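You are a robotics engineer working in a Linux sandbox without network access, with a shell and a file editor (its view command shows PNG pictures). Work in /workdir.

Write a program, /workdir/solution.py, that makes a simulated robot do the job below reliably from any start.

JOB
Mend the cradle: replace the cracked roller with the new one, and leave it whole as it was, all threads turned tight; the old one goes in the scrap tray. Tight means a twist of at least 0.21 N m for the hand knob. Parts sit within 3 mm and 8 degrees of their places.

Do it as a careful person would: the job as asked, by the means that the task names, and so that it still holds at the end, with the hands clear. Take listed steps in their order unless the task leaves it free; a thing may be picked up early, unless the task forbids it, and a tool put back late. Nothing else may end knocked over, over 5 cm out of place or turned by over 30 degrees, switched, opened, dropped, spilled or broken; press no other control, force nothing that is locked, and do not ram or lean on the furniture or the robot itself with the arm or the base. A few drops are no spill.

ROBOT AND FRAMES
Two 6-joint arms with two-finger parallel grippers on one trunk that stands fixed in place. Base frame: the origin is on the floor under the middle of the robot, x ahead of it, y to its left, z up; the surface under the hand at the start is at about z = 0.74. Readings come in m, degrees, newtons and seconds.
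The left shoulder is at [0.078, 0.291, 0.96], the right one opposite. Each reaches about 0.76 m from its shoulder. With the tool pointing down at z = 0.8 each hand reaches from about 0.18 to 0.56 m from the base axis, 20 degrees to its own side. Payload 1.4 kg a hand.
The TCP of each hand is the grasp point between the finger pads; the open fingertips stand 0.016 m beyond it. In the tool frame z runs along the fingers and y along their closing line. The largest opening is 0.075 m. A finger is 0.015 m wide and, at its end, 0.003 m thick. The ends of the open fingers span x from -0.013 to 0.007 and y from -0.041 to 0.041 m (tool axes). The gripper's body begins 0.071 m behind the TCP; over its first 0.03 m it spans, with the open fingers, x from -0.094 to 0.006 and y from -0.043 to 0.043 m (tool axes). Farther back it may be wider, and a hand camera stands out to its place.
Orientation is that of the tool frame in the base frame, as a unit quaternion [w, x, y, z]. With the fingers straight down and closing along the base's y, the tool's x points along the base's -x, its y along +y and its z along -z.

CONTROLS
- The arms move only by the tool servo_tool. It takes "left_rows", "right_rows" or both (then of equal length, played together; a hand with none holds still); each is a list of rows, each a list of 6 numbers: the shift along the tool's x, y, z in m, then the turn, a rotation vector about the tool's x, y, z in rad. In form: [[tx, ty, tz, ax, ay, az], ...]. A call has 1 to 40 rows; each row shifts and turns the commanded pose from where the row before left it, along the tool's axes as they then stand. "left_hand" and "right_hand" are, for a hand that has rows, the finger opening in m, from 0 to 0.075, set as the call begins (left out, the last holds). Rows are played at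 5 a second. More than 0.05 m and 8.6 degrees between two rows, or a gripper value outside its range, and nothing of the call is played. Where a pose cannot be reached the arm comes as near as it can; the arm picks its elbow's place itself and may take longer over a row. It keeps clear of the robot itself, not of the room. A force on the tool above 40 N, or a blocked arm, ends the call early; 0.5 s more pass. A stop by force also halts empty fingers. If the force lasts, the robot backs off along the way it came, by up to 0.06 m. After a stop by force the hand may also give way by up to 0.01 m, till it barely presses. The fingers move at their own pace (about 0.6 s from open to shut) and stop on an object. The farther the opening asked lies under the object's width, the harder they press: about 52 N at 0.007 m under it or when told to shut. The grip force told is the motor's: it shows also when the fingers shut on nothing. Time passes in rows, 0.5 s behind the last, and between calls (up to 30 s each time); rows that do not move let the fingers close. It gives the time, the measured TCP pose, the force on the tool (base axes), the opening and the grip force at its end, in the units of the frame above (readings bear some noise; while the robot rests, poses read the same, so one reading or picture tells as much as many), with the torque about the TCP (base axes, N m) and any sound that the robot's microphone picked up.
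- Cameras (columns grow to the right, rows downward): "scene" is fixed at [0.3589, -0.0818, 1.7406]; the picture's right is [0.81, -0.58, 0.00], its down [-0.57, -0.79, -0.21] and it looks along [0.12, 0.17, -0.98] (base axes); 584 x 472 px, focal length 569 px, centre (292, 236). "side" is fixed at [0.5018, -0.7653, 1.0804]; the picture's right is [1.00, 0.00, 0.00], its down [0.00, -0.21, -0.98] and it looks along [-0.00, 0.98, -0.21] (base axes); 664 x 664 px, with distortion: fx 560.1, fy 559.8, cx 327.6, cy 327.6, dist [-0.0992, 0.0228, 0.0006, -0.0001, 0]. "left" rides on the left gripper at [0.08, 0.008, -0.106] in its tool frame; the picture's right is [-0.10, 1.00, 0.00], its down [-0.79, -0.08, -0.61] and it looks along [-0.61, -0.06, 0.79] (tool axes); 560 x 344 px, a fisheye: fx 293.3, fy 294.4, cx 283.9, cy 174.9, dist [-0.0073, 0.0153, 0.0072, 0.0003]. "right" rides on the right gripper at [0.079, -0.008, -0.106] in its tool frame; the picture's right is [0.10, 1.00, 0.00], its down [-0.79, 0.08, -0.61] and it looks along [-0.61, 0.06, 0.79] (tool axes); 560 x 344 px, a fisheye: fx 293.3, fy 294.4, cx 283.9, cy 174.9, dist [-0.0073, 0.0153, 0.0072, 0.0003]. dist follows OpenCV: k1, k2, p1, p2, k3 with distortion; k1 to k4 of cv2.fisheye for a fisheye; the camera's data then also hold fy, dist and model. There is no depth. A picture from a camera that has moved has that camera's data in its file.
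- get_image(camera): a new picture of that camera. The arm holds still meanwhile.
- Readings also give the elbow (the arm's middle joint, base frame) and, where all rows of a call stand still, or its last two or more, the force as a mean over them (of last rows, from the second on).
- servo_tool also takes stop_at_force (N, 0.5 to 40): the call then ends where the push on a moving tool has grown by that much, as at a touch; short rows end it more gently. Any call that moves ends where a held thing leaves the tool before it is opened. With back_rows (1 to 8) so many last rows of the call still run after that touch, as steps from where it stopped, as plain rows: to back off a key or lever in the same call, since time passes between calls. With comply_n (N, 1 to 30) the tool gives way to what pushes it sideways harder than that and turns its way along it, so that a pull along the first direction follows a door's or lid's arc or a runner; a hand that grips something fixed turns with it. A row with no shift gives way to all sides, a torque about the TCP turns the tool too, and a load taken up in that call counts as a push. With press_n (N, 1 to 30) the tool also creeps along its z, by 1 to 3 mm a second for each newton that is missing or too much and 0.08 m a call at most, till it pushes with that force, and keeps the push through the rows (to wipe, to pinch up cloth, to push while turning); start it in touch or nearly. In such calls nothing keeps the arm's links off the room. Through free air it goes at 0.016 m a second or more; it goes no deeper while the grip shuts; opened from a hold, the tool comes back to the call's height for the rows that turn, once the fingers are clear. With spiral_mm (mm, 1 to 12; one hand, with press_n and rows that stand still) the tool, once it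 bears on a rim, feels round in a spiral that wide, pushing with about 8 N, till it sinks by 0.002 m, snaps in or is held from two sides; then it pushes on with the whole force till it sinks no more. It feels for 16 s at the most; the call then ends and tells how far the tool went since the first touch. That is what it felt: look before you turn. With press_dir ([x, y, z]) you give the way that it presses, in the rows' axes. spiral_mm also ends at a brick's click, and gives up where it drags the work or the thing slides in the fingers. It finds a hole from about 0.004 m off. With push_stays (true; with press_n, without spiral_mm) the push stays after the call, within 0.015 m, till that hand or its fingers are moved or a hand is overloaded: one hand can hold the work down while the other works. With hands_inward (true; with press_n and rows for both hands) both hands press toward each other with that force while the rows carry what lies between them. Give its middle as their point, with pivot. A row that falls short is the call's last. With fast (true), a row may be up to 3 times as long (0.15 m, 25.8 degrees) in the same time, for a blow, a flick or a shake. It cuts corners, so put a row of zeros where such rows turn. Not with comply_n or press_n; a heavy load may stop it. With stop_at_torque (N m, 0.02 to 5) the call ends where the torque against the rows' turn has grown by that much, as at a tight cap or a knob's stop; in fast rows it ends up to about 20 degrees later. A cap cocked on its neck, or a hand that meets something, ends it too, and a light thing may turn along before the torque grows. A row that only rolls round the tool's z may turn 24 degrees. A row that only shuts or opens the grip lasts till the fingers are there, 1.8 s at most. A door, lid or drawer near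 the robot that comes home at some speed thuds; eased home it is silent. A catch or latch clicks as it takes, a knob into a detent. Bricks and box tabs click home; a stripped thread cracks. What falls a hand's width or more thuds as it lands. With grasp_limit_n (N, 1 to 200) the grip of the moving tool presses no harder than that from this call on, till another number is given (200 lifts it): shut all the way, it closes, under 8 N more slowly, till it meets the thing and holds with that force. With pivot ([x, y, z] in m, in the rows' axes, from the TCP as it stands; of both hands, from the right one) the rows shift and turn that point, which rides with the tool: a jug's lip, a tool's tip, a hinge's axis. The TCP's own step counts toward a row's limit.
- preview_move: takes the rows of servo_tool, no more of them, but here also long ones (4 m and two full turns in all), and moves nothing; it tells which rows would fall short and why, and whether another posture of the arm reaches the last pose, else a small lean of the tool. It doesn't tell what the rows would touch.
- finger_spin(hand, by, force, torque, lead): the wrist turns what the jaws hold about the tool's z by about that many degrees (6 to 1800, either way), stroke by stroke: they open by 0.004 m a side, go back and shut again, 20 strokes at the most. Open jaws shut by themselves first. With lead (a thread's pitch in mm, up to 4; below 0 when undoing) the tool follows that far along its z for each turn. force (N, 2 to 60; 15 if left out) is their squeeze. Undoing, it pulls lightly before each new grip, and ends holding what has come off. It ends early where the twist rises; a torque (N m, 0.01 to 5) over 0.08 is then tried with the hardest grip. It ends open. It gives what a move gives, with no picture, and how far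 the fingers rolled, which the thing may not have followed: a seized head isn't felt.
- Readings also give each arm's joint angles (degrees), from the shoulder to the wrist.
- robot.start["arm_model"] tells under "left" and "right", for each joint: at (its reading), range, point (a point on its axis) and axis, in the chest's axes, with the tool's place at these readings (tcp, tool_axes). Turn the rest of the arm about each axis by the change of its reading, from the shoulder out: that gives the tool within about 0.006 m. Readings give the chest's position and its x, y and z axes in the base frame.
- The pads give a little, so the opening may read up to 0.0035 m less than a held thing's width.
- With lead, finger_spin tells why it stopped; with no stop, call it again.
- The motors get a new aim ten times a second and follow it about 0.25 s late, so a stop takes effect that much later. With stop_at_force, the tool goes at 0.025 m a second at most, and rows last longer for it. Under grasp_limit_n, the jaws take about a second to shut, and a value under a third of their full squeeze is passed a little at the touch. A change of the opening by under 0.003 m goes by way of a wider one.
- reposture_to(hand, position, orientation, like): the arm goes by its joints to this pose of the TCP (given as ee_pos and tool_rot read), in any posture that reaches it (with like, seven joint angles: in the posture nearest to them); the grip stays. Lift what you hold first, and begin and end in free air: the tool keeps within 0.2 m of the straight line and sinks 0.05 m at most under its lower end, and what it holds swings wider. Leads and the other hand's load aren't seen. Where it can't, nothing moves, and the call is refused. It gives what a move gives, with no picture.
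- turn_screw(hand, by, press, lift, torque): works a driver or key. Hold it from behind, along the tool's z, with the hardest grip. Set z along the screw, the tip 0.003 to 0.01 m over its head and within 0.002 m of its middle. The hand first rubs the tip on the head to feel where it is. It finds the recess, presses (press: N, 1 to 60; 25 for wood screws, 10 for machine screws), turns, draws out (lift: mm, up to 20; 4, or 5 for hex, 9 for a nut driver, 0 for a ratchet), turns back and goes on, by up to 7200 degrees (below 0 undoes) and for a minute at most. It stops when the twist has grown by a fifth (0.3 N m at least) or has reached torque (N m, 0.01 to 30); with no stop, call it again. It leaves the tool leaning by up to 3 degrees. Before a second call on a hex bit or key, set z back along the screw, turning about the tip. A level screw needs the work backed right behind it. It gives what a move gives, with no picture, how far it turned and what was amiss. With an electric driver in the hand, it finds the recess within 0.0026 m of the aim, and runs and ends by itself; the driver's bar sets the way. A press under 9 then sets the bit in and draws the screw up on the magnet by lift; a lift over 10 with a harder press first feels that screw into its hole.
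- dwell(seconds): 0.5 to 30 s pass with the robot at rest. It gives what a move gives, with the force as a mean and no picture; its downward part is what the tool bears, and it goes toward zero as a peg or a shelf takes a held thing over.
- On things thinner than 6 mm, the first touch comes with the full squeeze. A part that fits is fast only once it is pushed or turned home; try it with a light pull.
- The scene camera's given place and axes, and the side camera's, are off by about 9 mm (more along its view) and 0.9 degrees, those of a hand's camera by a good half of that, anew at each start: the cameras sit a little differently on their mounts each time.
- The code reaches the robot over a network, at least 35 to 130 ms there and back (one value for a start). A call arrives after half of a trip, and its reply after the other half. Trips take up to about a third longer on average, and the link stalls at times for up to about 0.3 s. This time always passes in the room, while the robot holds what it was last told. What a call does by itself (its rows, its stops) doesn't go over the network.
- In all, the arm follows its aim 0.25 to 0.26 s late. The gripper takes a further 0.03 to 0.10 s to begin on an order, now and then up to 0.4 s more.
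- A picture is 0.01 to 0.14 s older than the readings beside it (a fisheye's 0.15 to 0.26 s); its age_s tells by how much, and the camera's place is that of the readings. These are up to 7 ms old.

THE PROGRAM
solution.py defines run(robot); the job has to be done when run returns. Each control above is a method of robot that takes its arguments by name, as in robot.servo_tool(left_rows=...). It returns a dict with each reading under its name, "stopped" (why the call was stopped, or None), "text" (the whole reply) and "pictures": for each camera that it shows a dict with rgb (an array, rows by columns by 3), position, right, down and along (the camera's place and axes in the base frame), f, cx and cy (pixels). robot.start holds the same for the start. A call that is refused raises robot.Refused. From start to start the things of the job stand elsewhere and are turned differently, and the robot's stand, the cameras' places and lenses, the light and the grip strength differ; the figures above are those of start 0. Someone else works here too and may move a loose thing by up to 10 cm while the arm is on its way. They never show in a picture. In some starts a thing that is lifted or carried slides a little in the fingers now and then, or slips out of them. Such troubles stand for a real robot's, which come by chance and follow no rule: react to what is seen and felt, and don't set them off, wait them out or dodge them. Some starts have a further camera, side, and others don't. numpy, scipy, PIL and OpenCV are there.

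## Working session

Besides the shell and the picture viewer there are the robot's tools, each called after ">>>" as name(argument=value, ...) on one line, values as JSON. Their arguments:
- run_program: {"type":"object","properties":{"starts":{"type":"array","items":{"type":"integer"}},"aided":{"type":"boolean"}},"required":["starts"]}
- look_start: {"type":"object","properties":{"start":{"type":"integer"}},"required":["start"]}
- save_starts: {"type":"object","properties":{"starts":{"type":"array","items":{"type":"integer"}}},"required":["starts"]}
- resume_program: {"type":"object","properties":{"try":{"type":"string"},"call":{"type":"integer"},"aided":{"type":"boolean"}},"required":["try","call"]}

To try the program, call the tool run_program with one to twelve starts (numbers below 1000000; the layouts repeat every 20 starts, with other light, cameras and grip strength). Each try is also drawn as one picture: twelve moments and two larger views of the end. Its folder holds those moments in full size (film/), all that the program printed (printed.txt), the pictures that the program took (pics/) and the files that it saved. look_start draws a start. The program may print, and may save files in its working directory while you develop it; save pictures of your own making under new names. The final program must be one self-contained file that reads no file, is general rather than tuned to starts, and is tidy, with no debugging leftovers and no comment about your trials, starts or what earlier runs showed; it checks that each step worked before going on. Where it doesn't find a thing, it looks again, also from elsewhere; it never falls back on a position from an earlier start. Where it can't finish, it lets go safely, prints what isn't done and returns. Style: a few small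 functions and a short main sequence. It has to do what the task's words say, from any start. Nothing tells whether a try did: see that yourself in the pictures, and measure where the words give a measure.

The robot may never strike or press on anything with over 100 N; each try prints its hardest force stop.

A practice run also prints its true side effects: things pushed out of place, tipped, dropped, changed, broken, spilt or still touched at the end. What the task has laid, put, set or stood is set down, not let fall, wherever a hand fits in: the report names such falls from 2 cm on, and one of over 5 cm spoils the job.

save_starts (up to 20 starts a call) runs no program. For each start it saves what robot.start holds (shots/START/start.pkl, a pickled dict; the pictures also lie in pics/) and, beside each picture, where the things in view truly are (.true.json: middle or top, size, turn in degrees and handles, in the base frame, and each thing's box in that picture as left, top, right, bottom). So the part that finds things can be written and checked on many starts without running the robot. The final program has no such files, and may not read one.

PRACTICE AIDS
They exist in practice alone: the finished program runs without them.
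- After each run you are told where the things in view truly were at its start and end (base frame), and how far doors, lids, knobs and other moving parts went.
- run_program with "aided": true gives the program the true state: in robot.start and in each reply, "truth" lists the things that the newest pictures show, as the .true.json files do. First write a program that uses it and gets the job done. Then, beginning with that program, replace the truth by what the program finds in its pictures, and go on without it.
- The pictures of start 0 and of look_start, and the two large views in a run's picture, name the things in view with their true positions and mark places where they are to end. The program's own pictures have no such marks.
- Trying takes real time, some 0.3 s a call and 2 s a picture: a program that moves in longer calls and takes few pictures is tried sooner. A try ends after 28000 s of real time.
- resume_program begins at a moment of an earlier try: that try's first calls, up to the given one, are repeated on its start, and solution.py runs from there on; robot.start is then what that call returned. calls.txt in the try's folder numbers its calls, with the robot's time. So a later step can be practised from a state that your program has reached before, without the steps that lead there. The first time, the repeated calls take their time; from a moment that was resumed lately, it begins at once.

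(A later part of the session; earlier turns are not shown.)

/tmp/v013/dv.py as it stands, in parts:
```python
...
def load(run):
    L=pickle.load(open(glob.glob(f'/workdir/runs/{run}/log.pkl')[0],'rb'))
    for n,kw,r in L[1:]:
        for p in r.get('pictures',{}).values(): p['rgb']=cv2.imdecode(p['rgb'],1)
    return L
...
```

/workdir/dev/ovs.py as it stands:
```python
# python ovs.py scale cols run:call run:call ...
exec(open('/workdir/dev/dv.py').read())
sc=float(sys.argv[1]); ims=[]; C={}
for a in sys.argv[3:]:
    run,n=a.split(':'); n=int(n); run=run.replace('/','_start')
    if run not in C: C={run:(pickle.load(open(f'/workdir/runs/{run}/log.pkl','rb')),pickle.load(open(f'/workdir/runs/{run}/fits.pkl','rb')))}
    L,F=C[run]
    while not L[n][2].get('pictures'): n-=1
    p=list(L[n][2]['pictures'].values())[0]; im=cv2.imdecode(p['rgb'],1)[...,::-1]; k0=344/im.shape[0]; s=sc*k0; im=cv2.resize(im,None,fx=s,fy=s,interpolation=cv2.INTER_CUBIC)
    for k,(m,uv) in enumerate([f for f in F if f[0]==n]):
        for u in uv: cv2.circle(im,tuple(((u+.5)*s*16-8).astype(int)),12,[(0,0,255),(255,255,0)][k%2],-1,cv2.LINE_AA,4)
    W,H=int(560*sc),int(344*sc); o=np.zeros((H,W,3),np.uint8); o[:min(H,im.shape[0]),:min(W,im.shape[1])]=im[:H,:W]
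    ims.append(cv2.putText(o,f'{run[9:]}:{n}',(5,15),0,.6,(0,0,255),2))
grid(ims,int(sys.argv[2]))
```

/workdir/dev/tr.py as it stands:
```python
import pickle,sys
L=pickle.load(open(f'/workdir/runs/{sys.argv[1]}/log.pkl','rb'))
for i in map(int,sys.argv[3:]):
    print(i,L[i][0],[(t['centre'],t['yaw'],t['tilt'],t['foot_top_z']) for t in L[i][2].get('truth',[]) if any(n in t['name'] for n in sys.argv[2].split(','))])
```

```bash
cd /workdir/dev; grep -E " cal |calib" ../runs/019_start13/notes.txt | cut -c1-150; python tr.py 019_start13 knob 260 261 263 264 | cut -c1-200; for s in 1 2 3 8 9 12 13 17; do echo "== $s"; grep -E "calib|strokes" ../runs/019_start$s/notes.txt | cut -c1-130 | head -4;  grep "stroke " ../runs/019_start$s/notes.txt | sed -n '3,5p' | cut -c1-90; done
```

```text
[21 45s]    cal 0.88 [-13.54 -10.98   4.67  -2.93  -0.62   1.99]
[21 45s]    cal 0.86 [ 2.35 -0.13  0.63 -0.27 -0.13 -0.14]
[21 45s]    cal 0.85 [-0.99 -0.45 -0.26 -0.13 -0.06 -0.  ]
[21 45s]    cal 0.88 [ 0.06 -1.18  0.33 -0.33 -0.17  0.18]
[21 45s]    cal 0.83 [ 0.51 -0.93  0.8   0.07  0.04  0.18]
[21 45s]    cal 0.91 [ 1.33  1.18  0.55 -0.17 -0.14  0.1 ]
[21 45s] calib left 6 1.8 [-0.68 -0.72  0.69 -2.28 -1.86  1.94] [21.4  -2.72 -0.32]
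[46 92s]    cal 0.96 [-20.89 -10.    -5.75  -1.92   3.19  -0.62]
[46 92s]    cal 0.91 [-0.87 -0.56 -0.7   0.09 -0.05  0.05]
[46 92s]    cal 0.89 [-1.22  0.16 -0.7   0.08  0.29  0.24]
[46 92s]    cal 0.98 [ 0.79 -0.93 -1.17 -0.18 -0.22  0.18]
[46 92s]    cal 0.89 [ 0.34 -0.12 -0.28 -0.16  0.03 -0.07]
[46 92s]    cal 0.84 [ 0.1   0.3  -0.03 -0.16 -0.26 -0.07]
[46 92s] calib right 6 1.4 [ 0.66 -0.31  1.78  2.23  0.18  1.17] [-4.82  0.38 -3.62]
260 get_image [([0.431, 0.098, 0.806], -38.0, 0, [0.798, 0.814]), ([0.598, -0.028, 0.857], 21.0, 3, [0.848, 0.865])]
261 servo_tool [([0.431, 0.098, 0.806], -38.0, 0, [0.798, 0.814]), ([0.423, -0.19, 0.749], -45.0, 21, [0.733, 0.764])]
263 servo_tool [([0.431, 0.098, 0.806], -38.0, 0, [0.798, 0.814]), ([0.445, -0.184, 0.791], -44.0, 18, [0.777, 0.805])]
264 servo_tool [([0.431, 0.098, 0.806], -38.0, 0, [0.798, 0.814]), ([0.48, -0.161, 0.778], -54.0, 2, [0.77, 0.787])]
== 1
[23 48s] calib left 6 2.9 [-0.18  0.25  0.19 -3.7  -2.69 -0.06] [ -8.32 -16.19  -5.2 ]
[43 89s] calib right 6 2.2 [-0.5  -0.01 -0.43  1.31  0.02 -0.02] [-19.31 -17.03   0.83]
[43 89s]    strokes left 35 -85.0 35.0
[43 89s]    strokes left 0 -125.0 55.0
[67 154s]    stroke 0.0305 [-2.61 -0.84 -1.75 -0.97  1.57 -0.5 ] true [0.6 0.  1. ] yaw 5 
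[72 168s]    stroke 0.0286 [-1.18  0.05  0.34 -1.11  1.24 -0.85] true [0.6 0.  2. ] yaw -5
[77 182s]    stroke 0.0305 [-1.2  -0.15  2.41 -0.94  1.08 -0.9 ] true [0.6 0.  2. ] yaw 64
== 2
[26 51s] calib left 6 4.2 [ 1.34 -1.06  2.86  3.25  2.49  1.76] [-35.3   11.62  -3.41]
[46 92s] calib right 6 1.9 [-1.04 -0.34  0.07 -2.12 -0.65 -0.16] [ 5.15  2.04 -0.06]
[46 92s]    strokes right 0 -60.0 120.0
[46 92s]    strokes right 35 -30.0 90.0
[70 150s]    stroke 0.0308 [-1.1   2.43 -2.64 -0.97 -0.14  0.22] true [ 0.  -0.2  1. ] yaw
[75 164s]    stroke 0.0299 [-0.97  3.07 -1.22 -0.77 -0.12 -0.48] true [ 0.  -0.2  2. ] yaw
[80 178s]    stroke 0.0291 [-1.19  0.37 -1.95 -0.8   0.29 -1.17] true [ 0.  -0.2  2. ] yaw
== 3
[25 49s] calib left 6 2.8 [-0.14 -0.45  1.06 -4.41 -1.3  -1.24] [12.52 -5.68 -5.58]
[54 98s] calib right 6 2.2 [-0.02  0.31  0.12  2.3  -1.26  1.5 ] [-11.83  -4.55  -0.72]
[54 98s]    strokes left 35 -55.0 5.0
[54 98s]    strokes left 0 -125.0 55.0
[79 156s]    stroke 0.0299 [-1.03  0.51  1.68 -0.29  0.48 -1.31] true [0.2 0.6 1. ] yaw -1
[84 167s]    stroke 0.0307 [-0.97  0.4  -0.91 -0.28  0.38 -1.41] true [0.2 0.6 1. ] yaw 59
[89 178s]    stroke 0.0288 [-1.61  0.12 -0.85 -0.37  0.5  -1.16] true [0.2 0.6 1. ] yaw -5
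== 8
[21 44s] calib left 6 2.0 [ 0.71 -0.56  0.57 -2.74  0.47  4.09] [ 3.78  0.28 -0.98]
[41 84s] calib right 6 1.5 [-0.18 -0.22  0.1  -3.02  0.31  1.2 ] [10.58  1.09 -3.16]
[41 84s]    strokes left 35 -90.0 30.0
[41 84s]    strokes left 0 -125.0 55.0
[69 159s]    stroke 0.0296 [-0.83  0.17  0.32 -0.74  0.82 -1.54] true [0.5 0.3 1. ] yaw -1
[74 173s]    stroke 0.0294 [ 0.17  0.67 -1.49 -0.53  1.09 -1.38] true [ 0.2 -1.1  2. ] yaw
[79 188s]    stroke 0.0308 [-0.73  0.16 -1.51 -0.67  0.9  -1.47] true [-0.3 -0.3  2. ] yaw
== 9
[23 48s] calib left 6 2.3 [ 0.55  0.24 -0.19  1.62  0.13 -4.39] [-13.27 -18.91  -1.44]
[43 89s] calib right 6 1.8 [-0.3  -0.82  0.3  -0.59 -0.07  2.17] [ -0.41 -23.86   2.43]
[43 89s]    strokes left 40 -60.0 0.0
[43 89s]    strokes left 0 -125.0 55.0
[74 162s]    stroke 0.0288 [-0.21  0.11  0.23 -0.4   0.93 -0.8 ] true [-0.5 -0.8  1. ] yaw
[80 175s]    stroke 0.0303 [ 1.81 -0.   -0.4  -0.55  0.27 -1.18] true [-0.5 -0.8  1. ] yaw
[87 191s]    stroke 0.0305 [ 1.25  0.03  1.81 -0.57  0.05 -1.18] true [-0.5 -0.8  1. ] yaw
== 12
[24 47s] calib left 6 4.0 [ 0.44 -1.51  2.46 -4.79  0.16  4.71] [13.38 -3.33 -3.64]
[48 93s] calib right 6 2.6 [ 0.34 -0.24  0.24  0.92  1.66  0.41] [-0.13 -7.56 -0.03]
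[48 93s]    strokes left 35 -60.0 0.0
[48 93s]    strokes left 0 -125.0 55.0
[74 156s]    stroke 0.0306 [-1.44  0.29 -0.81 -0.11  0.67 -1.53] true [-0.1 -1.   1. ] yaw
[79 166s]    stroke 0.0307 [-0.18  0.1   2.19 -0.47  0.61 -0.94] true [-0.1 -1.   1. ] yaw
[84 176s]    stroke 0.029 [-0.31  0.11  0.64 -0.28  0.31 -1.48] true [-0.1 -1.   1. ] yaw 
== 13
[21 45s] calib left 6 1.8 [-0.68 -0.72  0.69 -2.28 -1.86  1.94] [21.4  -2.72 -0.32]
[46 92s] calib right 6 1.4 [ 0.66 -0.31  1.78  2.23  0.18  1.17] [-4.82  0.38 -3.62]
[46 92s]    strokes right 45 15.0 75.0
[46 92s]    strokes left 0 -125.0 55.0
[70 138s]    stroke 0.0288 [-3.61 -0.49 -5.7  -0.99  1.28 -1.05] true [0.2 0.4 1. ] yaw -3
[75 149s]    stroke 0.0289 [ -6.57  -2.78 -10.25  -1.81   2.1   -0.79] true [-0.4  1.2  1.
[80 159s]    stroke 0.0305 [-12.21  -2.85 -18.29  -1.85   3.6   -0.52] true [-0.4  1.2  1.
== 17
[25 49s] calib left 6 2.1 [ 0.84  0.41 -1.03 -0.78 -0.19 -4.99] [-1.57 -0.81 -2.41]
[49 96s] calib right 6 2.2 [-1.2  -0.47 -0.08 -0.93 -0.73  3.01] [ 7.56 -5.28  1.99]
[49 96s]    strokes right 30 -40.0 80.0
[49 96s]    strokes right 0 -65.0 115.0
[71 146s]    stroke 0.0291 [-0.43  1.4  -0.76 -0.15  0.35 -0.96] true [-0.3  0.8  1. ] yaw
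[76 160s]    stroke 0.0305 [-0.36  1.36 -0.42 -0.27 -0.02 -0.6 ] true [-0.3  0.8  2. ] yaw
[81 172s]    stroke 0.0303 [-0.58 -0.01 -1.12 -0.61  0.08 -0.82] true [-0.3  0.8  2. ] yaw
```

```bash
cd /workdir/dev; awk -F'[][ ]' '($2>=46 && $2<=66)' ../runs/019_start13/notes.txt | grep -v -E " cal |find" | cut -c1-150; python - <<'E'
import pickle,numpy as np
np.set_printoptions(precision=1,suppress=True,linewidth=200)
L=pickle.load(open('/workdir/runs/019_start13/log.pkl','rb'))
for i in list(range(55,66))+[213,214,215,216,254,255,256,257,260]:
    n,kw,r=L[i]
    k=[t for t in r.get('truth',[]) if 'knob' in t['name']]
    print(i,n,len(kw.get('right_rows',[])),np.array(r['right_ee_pos'])*1000,r['right_gripper_width'],k[-1]['centre'] if k else '', r['right_wrist_force'])
E
python ovs.py 1.2 2 019/13:54 019/13:260
```

```text
[46 92s] calib right 6 1.4 [ 0.66 -0.31  1.78  2.23  0.18  1.17] [-4.82  0.38 -3.62]
[46 92s]    plan turn the hand knob 6.3
[46 92s]    strokes right 45 15.0 75.0
[46 92s]    plan turn the hand knob 0.0
[46 92s]    strokes left 0 -125.0 55.0
[46 92s] STEP unscrew
[46 92s]    plan turn the hand knob 6.3
[46 92s]    strokes right 45 15.0 75.0
[46 92s]    travel right [858.88   0.    25.  ] [570.8  -67.41 858.88]
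[49 98s]    look cradle 0.79 388 [ 2.18 -0.56 -0.89 -0.26 -0.08 -0.31]
[50 101s]       land [-1.15 -0.74 -4.2   0.06  0.6  -0.38] q3 77
[54 104s]    look cradle 0.84 295 [-0.19 -0.12  1.16 -0.02 -0.04  0.11]
[55 107s]       land [-0.21 -0.35 -0.79  0.06  0.37  0.06] q3 69
[58 112s]       land [-0.87 -0.19 -0.72 -0.03  0.14 -0.13] q3 72
[60 117s]    stroke 0.0303 [-12.53  -3.45 -19.09  -2.2    3.56  -0.7 ] true [0.2 0.4 0. ] yaw 58 tilt 0
[63 123s]       land [ 0.93  0.37  0.86  0.06 -0.28  0.  ] q3 72
[65 127s]    stroke 0.0305 [-10.87  -2.09 -15.97  -1.73   3.05  -0.62] true [0.2 0.4 0. ] yaw -62 tilt 0
55 servo_tool 8 [587.4 -37.1 806. ] 0.0579 [0.591, -0.029, 0.806] [1.3, -1.0, 1.5]
56 servo_tool 2 [587.4 -37.  805.7] 0.0579 [0.591, -0.029, 0.806] [0.4, -0.5, 0.9]
57 servo_tool 8 [586.9 -30.6 819.3] 0.0579 [0.591, -0.029, 0.806] [-5.0, -2.7, 0.1]
58 servo_tool 7 [586.3 -35.4 805.8] 0.0579 [0.591, -0.029, 0.806] [0.1, 0.3, 0.5]
59 servo_tool 2 [586.6 -34.9 805.7] 0.0303 [0.591, -0.029, 0.806] [-0.7, -0.8, 3.6]
60 servo_tool 12 [580.6 -44.2 792.7] 0.0303 [0.591, -0.029, 0.806] [-7.4, -0.7, -2.4]
61 servo_tool 2 [592.3 -39.9 809.6] 0.0584 [0.591, -0.029, 0.806] [2.1, 0.8, 0.6]
62 servo_tool 12 [586.9 -31.2 820.3] 0.0584 [0.591, -0.029, 0.806] [-4.4, -2.4, 1.1]
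63 servo_tool 7 [588.  -34.7 807.5] 0.0584 [0.591, -0.029, 0.806] [-0.2, -0.2, 1.6]
64 servo_tool 2 [587.9 -34.5 807.3] 0.0305 [0.591, -0.029, 0.806] [-0.4, -1.7, 4.6]
65 servo_tool 12 [582.2 -42.9 795.6] 0.0305 [0.591, -0.029, 0.806] [-6.1, -2.1, -2.8]
213 servo_tool 7 [587.8 -34.8 815.5] 0.0575 [0.591, -0.029, 0.812] [0.1, -0.4, 1.2]
214 servo_tool 2 [587.6 -34.1 814.9] 0.0307 [0.591, -0.029, 0.812] [-1.1, -1.3, 3.0]
215 servo_tool 12 [581.8 -43.2 801.7] 0.0307 [0.591, -0.029, 0.812] [-8.0, -2.0, -2.1]
216 servo_tool 2 [591.8 -41.2 816. ] 0.0584 [0.591, -0.029, 0.812] [1.8, 1.0, 0.6]
254 servo_tool 2 [585.5 -35.1 810.1] 0.0305 [0.591, -0.029, 0.813] [-1.3, -0.9, 1.5]
255 servo_tool 12 [600.  -39.7 821.2] 0.0305 [0.607, -0.024, 0.835] [-1.6, -0.8, 0.1]
256 servo_tool 4 [604.6 -37.7 827.9] 0.0305 [0.601, -0.026, 0.828] [0.5, 0.5, 0.3]
257 servo_tool 7 [603.1 -36.4 853.4] 0.0305 [0.604, -0.026, 0.863] [1.8, 0.5, -0.9]Traceback (most recent call last):
  File "<stdin>", line 7, in <module>
KeyError: 'right_ee_pos'
```

View /workdir/v/a.png

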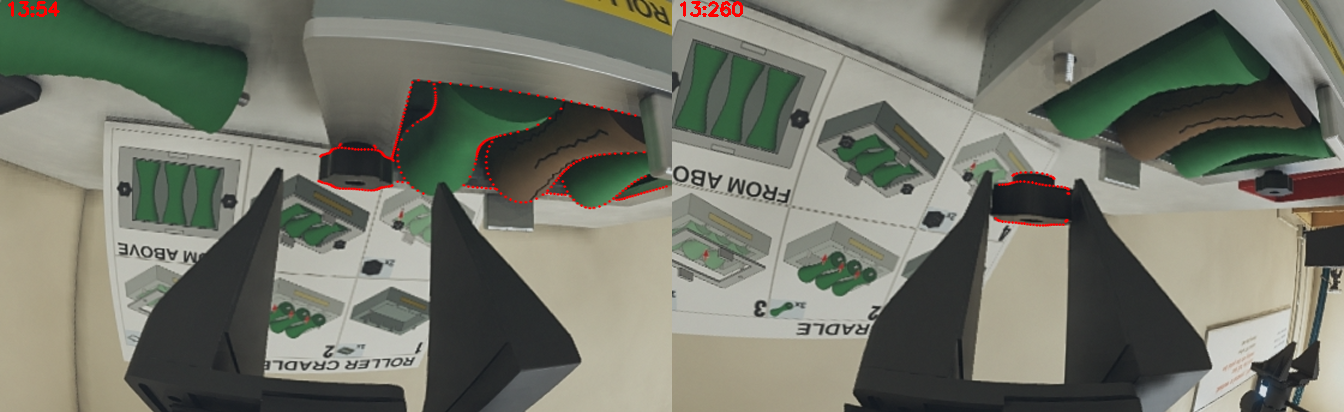

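```bash
cd /workdir/dev; python - <<'E'
import pickle,numpy as np
np.set_printoptions(precision=1,suppress=True,linewidth=200)
L=pickle.load(open('/workdir/runs/019_start13/log.pkl','rb'))
for i in list(range(219,229))+list(range(253,265)):
    n,kw,r=L[i]
    if 'right_ee_pos' not in r: continue
    k=[t for t in r.get('truth',[]) if 'knob' in t['name']]
    p=np.array(r['right_ee_pos'])*1000
    print(i,n[:5],len(kw.get('right_rows',[])),r['time_s'],p,'true-read',np.array(k[-1]['centre'])*1000-p, np.array(r['right_joint angles'])[[0,1,3,4,5,6]], r['right_wrist_force'],r['right_wrist_torque'])
print(L[255][2]['text'][:300])
print(np.round(L[255][1]['right_rows'],4))
E
```

```text
219 servo 2 455.5 [587.4 -34.3 813.3] true-read [ 3.6  5.3 -1.3] [28.6 53.7 71.8 13.8 99.3 10.5] [-0.4, -0.7, 3.3] [-0.01, 0.11, 0.09]
220 servo 12 458.5 [582.  -43.6 801.4] true-read [ 9.  14.6 11.6] [ 19.2  71.1  37.4  49.5  54.7 -45.4] [-6.8, -0.9, -3.3] [-0.01, 0.0, -0.07]
221 servo 8 460.9 [593.7 -39.3 816. ] true-read [-2.7 10.3 -3. ] [ 19.2  73.1  30.7  52.1  54.6 -45.7] [4.0, 2.5, -3.5] [0.17, 0.17, -0.1]
222 servo 5 462.5 [594.4 -39.9 818.5] true-read [-3.4 10.9 -5.5] [ 19.2  70.9  34.7  49.3  54.8 -45. ] [5.7, 4.1, -4.5] [0.07, 0.07, 0.04]
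223 servo 2 463.7 [581.  -45.5 817.3] true-read [10.  16.5 -4.3] [ 19.2  70.4  35.   53.   55.2 -44.9] [4.2, 1.3, -1.7] [0.02, -0.07, 0.06]
224 servo 12 466.7 [587.5 -30.2 827.5] true-read [  3.5   1.2 -14.5] [28.7 52.5 70.7 15.7 98.4  9.3] [-4.2, -3.7, 0.8] [0.05, -0.04, 0.04]
225 servo 7 468.7 [586.2 -35.8 811.4] true-read [4.8 6.8 1.6] [28.5 53.6 72.1 13.9 99.2 10.3] [0.0, -0.5, 1.7] [-0.02, 0.07, 0.03]
226 servo 2 469.9 [585.9 -34.8 811.5] true-read [5.1 5.8 1.5] [28.6 53.7 72.2 13.8 99.5 10.7] [-1.2, -1.0, 2.2] [0.12, 0.15, 0.05]
227 servo 12 472.9 [581.4 -44.8 798.9] true-read [ 9.6 15.8 14.1] [ 19.3  71.   38.   49.2  55.5 -44.7] [-6.8, -1.6, -2.6] [-0.07, 0.19, -0.05]
228 servo 8 475.1 [594.7 -40.1 816.6] true-read [-3.7 11.1 -3.6] [ 19.3  72.5  31.8  51.3  55.3 -45.3] [4.2, 3.1, -3.4] [0.02, 0.15, -0.06]
253 servo 7 527.2 [585.6 -35.5 810.2] true-read [5.4 6.5 2.8] [28.5 53.9 71.8 14.2 99.2 10.4] [-1.4, -0.7, 1.3] [-0.03, 0.04, 0.08]
254 servo 2 528.4 [585.5 -35.1 810.1] true-read [5.5 6.1 2.9] [28.6 53.9 71.8 14.2 99.2 10.6] [-1.3, -0.9, 1.5] [-0.1, 0.1, 0.09]
255 servo 12 531.6 [600.  -39.7 821.2] true-read [ 7.  15.7 13.8] [ 18.9  70.3  35.7  47.3  54.4 -45.9] [-1.6, -0.8, 0.1] [0.01, -0.05, -0.03]
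256 servo 4 533.0 [604.6 -37.7 827.9] true-read [-3.6 11.7  0.1] [ 18.9  71.3  32.6  48.7  54.2 -46.3] [0.5, 0.5, 0.3] [-0.02, -0.07, -0.07]
257 servo 7 535.3 [603.1 -36.4 853.4] true-read [ 0.9 10.4  9.6] [ 19.2  72.2  24.9  55.4  54.8 -45.4] [1.8, 0.5, -0.9] [0.02, -0.03, 0.0]
258 dwell 0 536.3 [604.5 -35.6 858.4] true-read [-5.5  7.6 -1.4] [ 19.2  72.1  24.2  55.7  54.8 -45.4] [4.2, 1.7, -0.6] [0.07, -0.01, 0.04]
259 dwell 0 537.4 [604.5 -35.6 858.4] true-read [-6.5  7.6 -1.4] [ 19.2  72.   24.2  55.7  54.8 -45.4] [4.7, 1.1, -1.0] [0.02, -0.01, 0.02]
261 servo 22 546.0 [ 444.7 -188.   766. ] true-read [-21.7  -2.  -17. ] [ 17.   34.6 111.8  12.6  93.4   6. ] [0.6, 0.1, 0.6] [-0.02, 0.05, -0.03]
262 repos 0 546.8 [ 438.2 -191.   763.5] true-read [ 4.8  6.  -3.5] [ 16.9  34.6 112.4  13.3  93.4   5.7] [-1.2, 0.7, -1.1] [-0.04, 0.04, -0.01]
263 servo 7 548.8 [ 440.2 -190.5  794.4] true-read [ 4.8  6.5 -3.4] [ 16.9  30.4 110.7  18.9  93.4   5.6] [-0.7, 1.0, -2.2] [0.01, -0.04, 0.0]
264 servo 9 551.4 [ 473.7 -164.8  774.5] true-read [6.3 3.8 3.5] [ 22.   32.3 122.1 -12.4 104.7  17. ] [2.0, 0.0, 0.9] [-0.03, 0.06, 0.04]
time_s: 531.6
left_ee_pos: [0.0913, 0.5056, 1.0234]
left_tool_rot: [-0.005, -0.641, 0.768, 0.008]
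left_wrist_force: [0.4, -0.3, -1.1]
left_wrist_torque: [0.06, 0.0, -0.01]
left_gripper_width: 0.075
left_finger_force: 0.0
left_joint angles: [-80.4, -3.9, 0.0, 98.4, 85.2, 91.1, -0.6]
left_elbow: [0.05
[[-0.  -0.  -0.  -0.  -0.  -0. ]
 [-0.  -0.  -0.  -0.  -0.  -0. ]
 [-0.  -0.  -0.  -0.1 -0.  -0.1]
 [-0.  -0.  -0.  -0.1 -0.  -0.1]
 [ 0.  -0.   0.  -0.1  0.1 -0.1]
 [-0.  -0.  -0.  -0.1 -0.  -0.1]
 [-0.  -0.  -0.  -0.1 -0.  -0.1]
 [-0.  -0.  -0.  -0.1 -0.  -0.1]
 [-0.  -0.  -0.  -0.1 -0.  -0.1]
 [-0.  -0.  -0.  -0.1 -0.  -0.1]
 [-0.  -0.  -0.  -0.1 -0.  -0.1]
 [-0.  -0.  -0.  -0.1 -0.  -0.1]]
```

```bash
cd /workdir/runs; for s in 0 1 2 3 7 8 9 11 12 13 14 17; do echo "== $s $(grep -c TROUBLE 016_start$s/notes.txt) $(grep -E 'TROUBLE' 016_start$s/notes.txt | cut -c1-70 | head -3 | tr '\n' ';')"; done; grep -l draw_tray 016_*/notes.txt; cat 016_start1/printed.txt | head; tail -3 016_start1/calls.txt | cut -c1-200
```

```text
== 0 5 [39 111s] TROUBLE the right arm stopped in row 9 (right hand): the hel;[45 126s] TROUBLE no hand can reach the new roller;[46 126s] TROUBLE no hand can reach the new roller;
== 1 2 [326 732s] TROUBLE the left arm fell short;[584 1272s] TROUBLE the hand knob does not go into its place;
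== 2 5 [15 45s] TROUBLE the left hand's pictures of the cradle do not agree;[31 89s] TROUBLE the left hand's pictures of the cradle do not agree;[47 134s] TROUBLE the left hand's pictures of the cradle do not agree;
== 3 7 [53 141s] TROUBLE the right arm stopped in row 5 (right hand): the hel;[475 949s] TROUBLE the keeper frame is not where it was;[690 1387s] TROUBLE the fingers are not on the hand knob;
== 7 1 [232 484s] TROUBLE the new roller is not where it was;
== 8 5 [599 1256s] TROUBLE the left arm stopped in row 5 (left hand): the hel;[615 1294s] TROUBLE the fingers are not on the hand knob;[632 1333s] TROUBLE the fingers are not on the hand knob;
== 9 9 [45 116s] TROUBLE the right arm fell short;[105 240s] TROUBLE the right arm fell short;[136 308s] TROUBLE the right arm fell short;
== 11 5 [385 790s] TROUBLE the right arm stopped in row 9 (right hand): the he;[438 972s] TROUBLE the cracked roller is nowhere to be seen;[488 1147s] TROUBLE the cracked roller is nowhere to be seen;
== 12 2 [39 111s] TROUBLE no hand can bring the new roller nearer;[426 842s] TROUBLE the new roller has slid in the fingers;
== 13 5 [203 396s] TROUBLE the right arm stopped in row 22 (right hand): the f;[207 404s] TROUBLE the right arm stopped in row 7 (right hand): the fo;[211 412s] TROUBLE the right arm stopped in row 7 (right hand): the fo;
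== 14 1 [568 1102s] TROUBLE the fingers are not on the hand knob;
== 17 0 
016_start17/notes.txt
016_start3/notes.txt
756 1631.6 s servo_tool
757 1633.0 s servo_tool
758 1640.4 s servo_tool
```

```bash
cd /workdir/dev; cat dry.py | head -60; cat dv.py; cat ed.py
```

```text
# planner dry run: real scene picture, kinematic arms, no hand looks
import sys,time,os
exec(open('/workdir/dev/fake.py').read().split("if __name__")[0])
S=pickle.load(open('/workdir/dev/parked.pkl','rb'))
def grid(ims,cols,name='/workdir/v/a.png'):
    while len(ims)%cols: ims.append(ims[0]*0)
    cv2.imwrite(name,np.vstack([np.hstack(ims[i:i+cols]) for i in range(0,len(ims),cols)]))
_sv=Bench.survey
Bench.survey=lambda b:_sv(b) if b.cradle.at is None else None
Bench.look=lambda *a,**k:None
calibrate=lambda b,a:True
check_grip=lambda *a:None
Arm.settle=lambda s,d:s.follow(s.line(shift(z=-(d-.018 if d==.03 else d-.010))@s.pose))
Arm.land=lambda s,T,**k:s.follow(s.line(T))
comes_off=lambda a:True
tighten=lambda b,k,s:let_go(s.arm,k)
_ins=insert
def insert(b,t,turn,*a):
    travel(b,t.holder,shift(z=.04)@b.seat(t)@turn@inverse(t.at)); t.holder.land(b.seat(t)@turn@inverse(t.at))
def attempt(b,step,*a):
    global B; B=b; say('STEP',step.__name__); step(b,*a)
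    for t in b.held(None):
        cv2.polylines(IM(),[np.array(cells(apply(t.at,corners(t.parts[:1])[:5]))).T[:,::-1].astype(np.int32)],True,(0,0,255),1)
def IM():
    global im
    if im is None:
        v=View(F.start['pictures']['scene']); im=np.nan_to_num(v.sample(F.start['pictures']['scene']['rgb'].astype(np.float32),apply(inverse(v.pose),GRID+TABLE*UP)))[...,::-1].astype(np.uint8).copy()
        im[B.bare]=im[B.bare]*[1,1,.6]
        for p in B.leaflet: cv2.polylines(im,[np.array(cells(apply(p.at,[[-.24,0,0],[.24,0,0],[.24,.3,0],[-.24,.3,0]]))).T[:,::-1].astype(np.int32)],True,(255,0,0),1)
    return im
os.chdir('/tmp'); ims=[]
for i in map(int,sys.argv[2:]):
    F=Fake(i); im=None
    if i in S: F.start['pictures']['scene']=S[i][0]
    t=time.time(); run(F); N=open('notes.txt').read().split('\n')
    if sys.argv[1]=='v': print('\n'.join(N))
    else: print(i,'%.0fs'%(time.time()-t),' '.join(x.split('] ')[1].strip().replace('plan ','').replace('the ','').replace('strokes','S').replace('hand knob','K').replace('keeper frame','F').replace('to its place','').replace('roller','R')+';' for x in N if any(k in x for k in(' plan ','strokes ','direct')) and '] ' in x))
    ims.append(cv2.putText(IM()[::-1,::-1][20:260,60:420].copy(),str(i),(3,14),0,.5,(0,0,255),1))
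grid(ims,5 if len(ims)>12 else 4)
for _f in('head','geo','chain','arm','shapes','fitting','things','top'): exec(open(f'/workdir/dev/{_f}.py').read())
import pickle,glob,time,sys,json
np.set_printoptions(precision=2,suppress=True,linewidth=220)
def qp(r,s):
    q=r[s+'_tool_rot']; T=shift(*r[s+'_ee_pos']); T[:3,:3]=Rotation.from_quat(q[1:]+q[:1]).as_matrix(); return T
def draw(view,rgb,parts,hiding=(),sc=2,im=None,col=(0,0,255)):
    if im is None: im=cv2.resize(rgb[...,::-1],None,fx=sc,fy=sc,interpolation=cv2.INTER_CUBIC)
    for p in parts:
        if not p.paint: continue
        P,_=visible_outline(view,p,list(parts)+list(hiding))
        for u in view.pixels(P): cv2.circle(im,tuple(((u+.5)*sc*16-8).astype(int)),11,col,-1,cv2.LINE_AA,4)
    return im
def grid(ims,cols,name='/workdir/v/a.png'):
    ims=list(ims); H=max(i.shape[0] for i in ims); W=max(i.shape[1] for i in ims)
    ims=[np.pad(i,((0,H-i.shape[0]),(0,W-i.shape[1]),(0,0))) for i in ims]
    while len(ims)%cols: ims.append(ims[0]*0)
    cv2.imwrite(name,np.vstack([np.hstack(ims[i:i+cols]) for i in range(0,len(ims),cols)]))
def load(run):
    L=pickle.load(open(glob.glob(f'/workdir/runs/{run}/log.pkl')[0],'rb'))
    for n,kw,r in L[1:]:
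        for p in r.get('pictures',{}).values(): p['rgb']=cv2.imdecode(p['rgb'],1)
    return L
def shots(L):
    last=L[0][2]
    for i,(t,kw,r) in enumerate(L):
        if 'left_ee_pos' in r: last=r
        if i:
            for c,p in r.get('pictures',{}).items(): yield i,c,p,last,r.get('truth')
def err(A, B): return np.r_[(A[:3, 3] - B[:3, 3]) * 1000, np.degrees(rotvec(A @ inverse(B)))]
def history(L,side):
    """true commanded posture (assuming it starts at the first reading) and readings"""
    ch=Chain(L[0][2],side); C=qp(L[0][2],side); q=ch.rest.copy(); c=q.copy(); out=[]
    for i,(n,kw,r) in enumerate(L):
        if kw.get(side+'_rows'):
            for row in kw[side+'_rows']:
                C=C@pose(row[:3],row[3:]); c=ch.solve(C,c,beyond=1)[0]
            q=ch.solve(qp(r,side),np.radians(r[side+'_joint angles'])[JOINTS],beyond=1)[0]
            if r['stopped']: C=qp(r,side); c=q
            out.append((i,np.degrees(c),np.degrees(q),np.array(r[side+'_joint angles'])[JOINTS],len(kw[side+'_rows']),r))
    return out
def plot(x,y,cols=None,line=True,W=300,H=170,step=1):
    im=np.full((H,W,3),255,np.uint8); x=np.array(x,float);y=np.array(y,float)
    f=lambda v,a,n:(v-a.min())/max(np.ptp(a),1e-9)*(n-30)+15
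    for g in np.arange(np.ceil(y.min()/step),y.max()/step)*step:
        yy=int(H-f(g,y,H)); cv2.line(im,(0,yy),(W,yy),(210,210,210)); cv2.putText(im,'%g'%g,(0,yy),0,.35,(0,0,0))
    P=np.c_[f(x,x,W),H-f(y,y,H)].astype(np.int32)
    if line: cv2.polylines(im,[P],False,(120,120,120),1,cv2.LINE_AA)
    for i,p in enumerate(P): cv2.circle(im,tuple(map(int,p)),2,(0,0,0) if cols is None else cols[i],-1)
    cv2.rectangle(im,(0,0),(W-1,H-1),(0,0,0)); return im
def sub(f,a,b,n=1):
    s=open(f).read(); assert s.count(a)>=1,(f,a); open(f,'w').write(s.replace(a,b) if n==0 else s.replace(a,b,n))
def cut(f,a,b,new):
    s=open(f).read(); i=s.index(a); j=s.index(b,i+1) if b else len(s); open(f,'w').write(s[:i]+new+s[j:])
```

```bash
cd /workdir/runs; f() { echo "=== $1"; awk -F'[][ ]' -v a=$2 -v b=$3 '($2>=a && $2<=b)' 016_start$1/notes.txt | grep -v -E "land|sink|travel| cal |stroke |STOP" | cut -c1-170; }; f 0 26 46 | tail -22; f 8 585 602; f 14 555 572; f 3 465 478;
```

```text
[28 85s] STEP lay_new_roller_ready
[28 85s]    direct 5.9
[28 85s]    plan reach the new roller 4.4
[28 85s] take new roller right [ 5.32 18.36  5.91] tool z [ 0.72  0.46 -0.53] | truth-me [-13.  11.] yaw -0 foot 0.740 tilt 0
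[30 95s]    look new roller 0.71 66 [-3.52 -0.96  0.21 -0.06  0.03 -0.28]
[33 100s]    look new roller 0.88 52 [-0.68  1.1  -0.77  0.12 -0.05  0.11]
[37 108s]    width 0.0294 | truth-me [4. 7.] yaw -0 foot 0.730 tilt 33
[39 111s] TROUBLE the right arm stopped in row 9 (right hand): the held thing left the tool; the commanded pose is now the measured one
[39 111s] STEP lay_new_roller_ready
[45 126s]    find cradle 0.03 0.88 0.97 572 | truth-me [-8. 12.] yaw -0 foot 0.740 tilt 0
[45 126s]    find scrap tray 0.03 0.68 0.96 202 | truth-me [-6. 13.] yaw -1 foot 0.740 tilt 0
[45 126s]    find new roller 0.03 0.15 0.17 100 | truth-me [ 34. -16.] yaw 70 foot 0.732 tilt 113
[45 126s]    find new roller 0.4 0.80 1.00 100 | truth-me [-13.  11.] yaw -1 foot 0.732 tilt 113
[45 126s]    direct inf
[45 126s] TROUBLE no hand can reach the new roller
[45 126s] STEP lay_new_roller_ready
[46 126s]    find cradle 0.03 0.87 0.98 572 | truth-me [-8. 12.] yaw -0 foot 0.740 tilt 0
[46 126s]    find scrap tray 0.03 0.68 0.97 202 | truth-me [-6. 13.] yaw -1 foot 0.740 tilt 0
[46 126s]    find new roller 0.03 0.79 1.00 100 | truth-me [-13.  11.] yaw -1 foot 0.732 tilt 113
[46 126s]    direct inf
[46 126s] TROUBLE no hand can reach the new roller
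[46 126s] STEP lay_new_roller_ready
=== 8
[585 1233s]    above [-0.99  0.2  23.27 -0.28  0.12 -0.11] true [ 2.7  4.2 26. ] yaw 85 tilt 4
[590 1237s]    hand hand knob 0.84 51 [ 0.16 -0.01 -0.46 -0.13  0.43  0.09]
[590 1237s]    look cradle 0.88 223 [ 1.51 -0.64  0.17  0.24 -0.07 -0.01]
[590 1237s]    down [10.5  10.18] true [-0.4  3.3 13. ] yaw 85 tilt 2
[599 1256s] TROUBLE the left arm stopped in row 5 (left hand): the held thing left the tool; the commanded pose is now the measured one
[599 1256s] STEP screw_on
=== 14
[568 1102s] TROUBLE the fingers are not on the hand knob
[568 1102s] STEP screw_on
=== 3
[467 934s]    hand new roller 0.93 39 [-0.08 -0.1   0.15  0.05 -0.3  -0.02]
[467 934s]    look cradle 0.76 437 [-0.01 -0.3  -1.21 -0.09 -0.03  0.04]
[467 934s]    down [13.01 12.92] true [-3.2  1.6 11.5] yaw -1 tilt 32
[468 937s]       spiral stopped in row 3 (left hand): it sank and bears again, or is held from two sides; the commanded pose is now the measured one ["left joints allow a
[470 938s]    hand new roller 0.80 37 [ 0.25 -0.01 -0.42 -0.13  0.44 -0.13]
[470 938s]    look cradle 0.80 444 [-1.21 -2.31  1.34  0.   -0.08 -0.19]
[470 938s]    down [0.07 2.13] true [-0.1  1.  -0.5] yaw 0 tilt 33
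[473 941s]    put [ 0.9  1.1 -0.5] yaw 0 tilt 20
[473 941s] STEP put_back
[473 941s]    plan carry the keeper frame to its place 0.6
[473 941s] take keeper frame left [  2.1  -74.    30.28] tool z [ 0.07  0.12 -0.99] | truth-me [ 81. -44.] yaw 2 foot 0.740 tilt 0
[475 949s]    look keeper frame 0.16 383 [ 2.47 -5.03 -0.76 -0.15  0.07 -0.23]
[475 949s] TROUBLE the keeper frame is not where it was
[475 949s] STEP put_back
[478 956s]    find cradle 0.03 0.83 0.95 762 | truth-me [-2.  8.] yaw 1 foot 0.740 tilt 0
[478 956s]    find scrap tray 0.03 0.37 0.99 181 | truth-me [-4.  5.] yaw 0 foot 0.740 tilt 0
[478 956s]    find cracked roller 0.03 0.79 0.90 100 | truth-me [-1.  3.] yaw 1 foot 0.734 tilt 34
[478 956s]    find keeper frame 0.03 0.12 0.32 509 | truth-me [116. -61.] yaw 4 foot 0.740 tilt 0
[478 956s]    find hand knob 0.03 0.88 1.00 72 | truth-me [-4.  8.] yaw -65 foot 0.740 tilt 0
[478 956s]    find hand knob 0.03 0.30 1.00 72 | truth-me [-2.  7.] yaw -44 foot 0.740 tilt 0
[478 956s]    find keeper frame 0.4 0.25 0.67 309 | truth-me [-2. 10.] yaw 0 foot 0.740 tilt 0
```

```bash
cd /workdir/dev; python - <<'E'
import pickle,numpy as np
for run,calls in (('016_start0',(28,37,38,39,40,45)),('016_start11',(380,384,385,386,392)),('016_start3',(50,52,53,54,60))):
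    L=pickle.load(open(f'/workdir/runs/{run}/log.pkl','rb'))
    for i in calls:
        T=L[i][2].get('truth',[])
        R=[t for t in T if 'roller' in t['name'] and 'cradle' not in t['name']]
        c=[t for t in T if 'cradle' in t['name']]
        R=[t for t in R if (t['name']=='cracked roller')==(run=='016_start11')]
        if c and run!='016_start11': R=[max(R,key=lambda t:np.linalg.norm(np.array(t['centre'])-c[0]['centre']))]
        print(run,i,L[i][0],[(t['centre'],t['yaw'],t['tilt']) for t in R][:3], c[0]['centre'] if c else '')
E
awk -F'[][ ]' '($2>=370 && $2<=395)' ../runs/016_start11/notes.txt | grep -v -E "land|sink|travel| cal |stroke |STOP" | cut -c1-150 | head -12
```

```text
016_start0 28 get_image [([0.783, 0.205, 0.873], -53.0, 0)] [0.475, 0.062, 0.775]
016_start0 37 servo_tool [([0.783, 0.205, 0.873], -53.0, 0)] [0.475, 0.062, 0.775]
016_start0 38 servo_tool [([0.811, -0.076, 0.764], 179.0, 113)] [0.475, 0.062, 0.775]
016_start0 39 reposture_to [([0.811, -0.076, 0.764], 179.0, 113)] [0.475, 0.062, 0.775]
016_start0 40 servo_tool [([0.811, -0.076, 0.764], 179.0, 113)] [0.475, 0.062, 0.775]
016_start0 45 get_image [([0.811, -0.076, 0.764], 179.0, 113)] [0.475, 0.062, 0.775]
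016_start11 380 servo_tool [([0.505, 0.021, 0.782], -11.0, 15)] [0.505, 0.021, 0.775]
016_start11 384 servo_tool [([0.506, 0.026, 0.8], -13.0, 16)] [0.505, 0.021, 0.775]
016_start11 385 reposture_to [([0.507, 0.026, 0.8], -12.0, 16)] [0.505, 0.021, 0.775]
016_start11 386 servo_tool [([0.507, 0.026, 0.8], -12.0, 16)] [0.505, 0.021, 0.775]
016_start11 392 servo_tool [([0.507, 0.026, 0.8], -12.0, 16)] [0.505, 0.021, 0.775]
016_start3 50 servo_tool [([0.773, 0.293, 0.873], -34.0, 0)] [0.498, 0.052, 0.775]
016_start3 52 servo_tool [([0.773, 0.293, 0.873], -34.0, 0)] [0.498, 0.052, 0.775]
016_start3 53 reposture_to [([0.773, 0.293, 0.873], -34.0, 0)] [0.498, 0.052, 0.775]
016_start3 54 servo_tool [([0.773, 0.293, 0.873], -34.0, 0)] [0.498, 0.052, 0.775]
016_start3 60 servo_tool [([0.773, 0.293, 0.873], -34.0, 0)] [0.498, 0.052, 0.775]
[371 754s]    laid keeper frame dz -1.8 | truth-me [13. -6.] yaw 0 foot 0.740 tilt 0
[371 754s] STEP scrap_old_roller
[371 754s]    plan carry the cracked roller to its place 1.7
[371 754s] take cracked roller right [-0.    4.29  4.83] tool z [ 0.08  0.42 -0.91] | truth-me [ 4. -7.] yaw -0 foot 0.752 tilt 15
[375 770s]    look cradle 0.87 463 [ 1.33 -0.19  0.18 -0.02 -0.82 -0.09]
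[378 775s]    look cradle 0.84 490 [-2.    0.58 -0.27 -0.03  0.15  0.03]
[382 784s]    width 0.0306 | truth-me [ 6. -6.] yaw -0 foot 0.752 tilt 15
[383 786s]    risen [-2.67 -2.56 -8.5  -0.94  0.38 -0.17]
[385 790s] TROUBLE the right arm stopped in row 9 (right hand): the held thing left the tool; the commanded pose is now the measured one
[385 790s] STEP scrap_old_roller
[391 803s]    find cradle 0.03 0.85 0.94 597 | truth-me [ 4. -6.] yaw -1 foot 0.740 tilt 0
[391 803s]    find scrap tray 0.03 0.77 0.84 202 
```

```bash
cd /workdir/runs; for s in 1 17 12 3 8 2; do echo "== $s"; grep " R " 019_start$s/notes.txt | sed -e 's/^\[[0-9]* [0-9]*s\] *R //' -e 's/tilt [0-9]* off-az//' -e 's/  */ /g' | head -14; done
```

```text
== 1
0 0 -0 above est [-1.9 0.2 18.9] perp 9.8 true [-3.3 0.9 19. ] tilt 1
0 0 settle IN est [ 1. -0.2 7.7] perp 1.1 true [-0.6 -0. 7. ] tilt 0
1 1 -0 above est [-3.7 -0.7 17.7] perp 7.9 true [-5.2 -0.1 18. ] tilt 1
1 1 settle out est [-1.2 -0.1 13.1] perp 4.9 true [-2. 0.4 13. ] tilt 1
1 1 second IN est [ 1. -0.2 7.6] perp 1.0 true [-0.6 -0. 7. ] tilt 0
2 2 -0 above est [-1.5 0.4 17.2] perp 8.3 true [-3.3 0.9 18. ] tilt 2
2 2 settle IN est [ 1.3 -0.2 7.4] perp 1.0 true [0.3 0.4 7. ] tilt 0
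== 17
0 0 -0 above est [-1.7 0.6 18.3] perp 8.8 true [-3.3 0.4 19. ] tilt 1
0 0 settle IN est [ 1.1 -0.3 6.8] perp 0.5 true [-0.5 -0.6 7. ] tilt 0
1 1 -0 above est [-2.9 -1.4 17.3] perp 7.2 true [-4.9 -1.3 18. ] tilt 2
1 1 settle out est [-1.2 -1.3 12.2] perp 3.9 true [-2.6 -0.9 13. ] tilt 1
1 1 second IN est [ 0.5 -0.3 7.1] perp 0.5 true [-0.5 -0.6 7. ] tilt 0
2 2 0 above est [-0.2 -0.7 17.4] perp 8.6 true [-2.1 -2.2 18. ] tilt 1
2 2 settle IN est [ 0.6 -0.3 7. ] perp 0.4 true [-0.5 -0.6 7. ] tilt 0
3 3 0 above est [ 0.1 0.6 18.5] perp 9.6 true [-1.4 -0.2 19. ] tilt 0
3 3 settle IN est [ 0.2 -0.3 7.2] perp 0.5 true [-0.5 -0.6 7. ] tilt 0
0 1 0 above est [-3.9 0.8 18. ] perp 7.6 true [-4.3 0.7 19. ] tilt 1
0 1 settle IN est [ 0.5 -0.2 7.1] perp 0.4 true [-0.5 -0.6 7. ] tilt 0
1 2 0 above est [-0.3 -0.1 18.4] perp 9.6 true [-2.7 -0.9 19. ] tilt 1
1 2 settle IN est [ 0.5 -0.1 7. ] perp 0.3 true [-0.5 -0.6 7. ] tilt 0
2 3 0 above est [ 0.5 0.5 19.3] perp 10.7 true [-1.2 0.7 20. ] tilt 1
== 12
0 0 0 above est [-1.1 -0.6 20.8] perp 12.4 true [ 0.2 0.1 20. ] tilt 1
0 0 settle IN est [-0.7 0.3 8.2] perp 0.9 true [0.3 0.1 7. ] tilt 0
1 1 0 above est [-4.8 0. 18.4] perp 8.6 true [-3.4 0.5 18. ] tilt 1
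1 1 settle IN est [-0.4 0.2 8.1] perp 0.9 true [0.3 0.1 7. ] tilt 0
2 2 0 above est [-0.5 -0.7 17. ] perp 9.0 true [ 0.6 -0.8 16. ] tilt 2
2 2 settle out est [ 3.7 -0.2 13.6] perp 7.5 true [ 4.7 0.1 13. ] tilt 1
2 2 second out est [12.7 -0.3 8.5] perp 6.0 true [12.8 -0.1 8.1] tilt 1
3 3 0 above est [-0.2 1.2 16.5] perp 8.7 true [ 0.6 1.4 16. ] tilt 1
3 3 settle IN est [-0.4 0.1 8.1] perp 0.9 true [-0.6 -0.4 7. ] tilt 0
0 1 -0 above est [-3.8 0.3 16.5] perp 7.1 true [-4.8 0.8 17. ] tilt 1
0 1 settle IN est [ 0.5 -0. 7.8] perp 0.9 true [-0.6 -0.4 7. ] tilt 0
1 2 -0 above est [-0.1 0.2 18.7] perp 10.6 true [-1.2 0.5 19. ] tilt 1
1 2 settle IN est [ 0.6 -0. 7.8] perp 1.0 true [-0.6 -0.4 7. ] tilt 0
2 3 -0 above est [-0.1 -0.3 16.2] perp 8.2 true [-0.7 -0.4 16. ] tilt 1
== 3
0 0 0 above est [ 0.4 -0.3 18.7] perp 10.6 true [-5.1 -1.9 21. ] tilt 3
0 0 settle out est [ 2.8 -0.2 11.3] perp 5.1 true [-1.9 -1.5 13. ] tilt 3
0 0 second IN est [1.8 0.3 7.2] perp 1.0 true [-0. -0.6 7. ] tilt 0
1 1 0 above est [-3.3 -0.1 19.2] perp 9.2 true [-5.5 -1. 20. ] tilt 2
1 1 settle out est [-2.1 -0.1 12.4] perp 3.8 true [-4.1 -1.5 13. ] tilt 2
1 1 second IN est [6.2 0.1 5.3] perp 1.4 true [-0. -0.6 7. ] tilt 0
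2 2 0 above est [ 0.5 -0.6 19. ] perp 10.6 true [-5.1 -1.9 21. ] tilt 4
2 2 settle out est [ 0.6 -1.4 11.1] perp 4.1 true [-3.6 -2.3 13. ] tilt 4
2 2 second out est [2.1 0.3 8.9] perp 2.7 true [ 0.5 -1.5 9. ] tilt 0
3 3 0 above est [ 0.1 -0.1 16.4] perp 8.2 true [-2.3 -0.6 17. ] tilt 3
3 3 settle IN est [2.4 0.3 6.7] perp 1.1 true [-0. -0.6 7. ] tilt 0
0 1 -0 above est [-3.9 -0.7 17.5] perp 7.9 true [-2.7 -1.9 17. ] tilt 1
0 1 settle IN est [ 3.9 -0.1 6.4] perp 1.1 true [-0. -0.6 7. ] tilt 0
1 2 -0 above est [-0.3 0. 18.5] perp 10.1 true [-3.2 -1.1 20. ] tilt 3
== 8
0 0 -0 above est [-2.2 0.8 19.1] perp 9.9 true [-2.9 1.8 19. ] tilt 1
0 0 settle IN est [ 5.6 -0.5 5.6] perp 1.2 true [-0.5 -0.3 7. ] tilt 0
1 1 -0 above est [-3.4 0.6 20.1] perp 9.7 true [-8.3 1.2 22. ] tilt 4
1 1 settle out est [-1.5 -0. 11.7] perp 3.4 true [-5.5 0.5 13. ] tilt 3
1 1 second IN est [ 1.5 -0.3 7.1] perp 0.9 true [-0.5 -0.3 7. ] tilt 0
2 2 -0 above est [-0.4 0.2 17.2] perp 8.6 true [-2.4 1. 18. ] tilt 2
2 2 settle IN est [ 1.6 -0.4 7.1] perp 0.9 true [0.3 0.3 7. ] tilt 0
3 3 -0 above est [-2.8 0. 14.8] perp 5.1 true [-4.2 0.1 15. ] tilt 3
3 3 settle out est [ 0.1 -0.4 12.5] perp 4.8 true [-1.9 0.2 13. ] tilt 2
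3 3 second IN est [ 1.2 -0.4 7.4] perp 0.9 true [0.3 0.3 7. ] tilt 0
0 1 -0 above est [-4.6 -0.2 16.5] perp 6.6 true [-5.6 0.4 17. ] tilt 2
0 1 settle IN est [ 1.8 -0.3 7.2] perp 1.0 true [0.3 0.3 7. ] tilt 0
1 2 -0 above est [ 0.2 0.2 18.4] perp 10.2 true [-2.4 1. 19. ] tilt 3
1 2 settle IN est [ 2. -0.4 7. ] perp 1.0 true [0.3 0.3 7. ] tilt 0
== 2
0 0 0 above est [-1.5 -0.6 18.4] perp 9.5 true [-0.7 -1.1 18. ] tilt 1
0 0 settle IN est [-0.6 0.3 8. ] perp 0.7 true [-0.1 -0.2 7. ] tilt 0
1 1 -0 above est [-3.8 0. 17.7] perp 7.8 true [-2.5 -0.2 17. ] tilt 1
1 1 settle IN est [-0.9 0.3 8.2] perp 0.7 true [-0.1 -0.2 7. ] tilt 0
2 2 0 above est [ 0.6 0.3 17.6] perp 9.7 true [ 2.1 -0.4 17. ] tilt 1
2 2 settle IN est [-0.6 0.3 8.1] perp 0.8 true [-0.1 -0.2 7. ] tilt 0
3 3 0 above est [-0.3 0.8 18.4] perp 9.9 true [-0.2 -0.2 18. ] tilt 1
3 3 settle IN est [-0.1 0.3 7.9] perp 0.8 true [-0.1 -0.2 7. ] tilt 0
```

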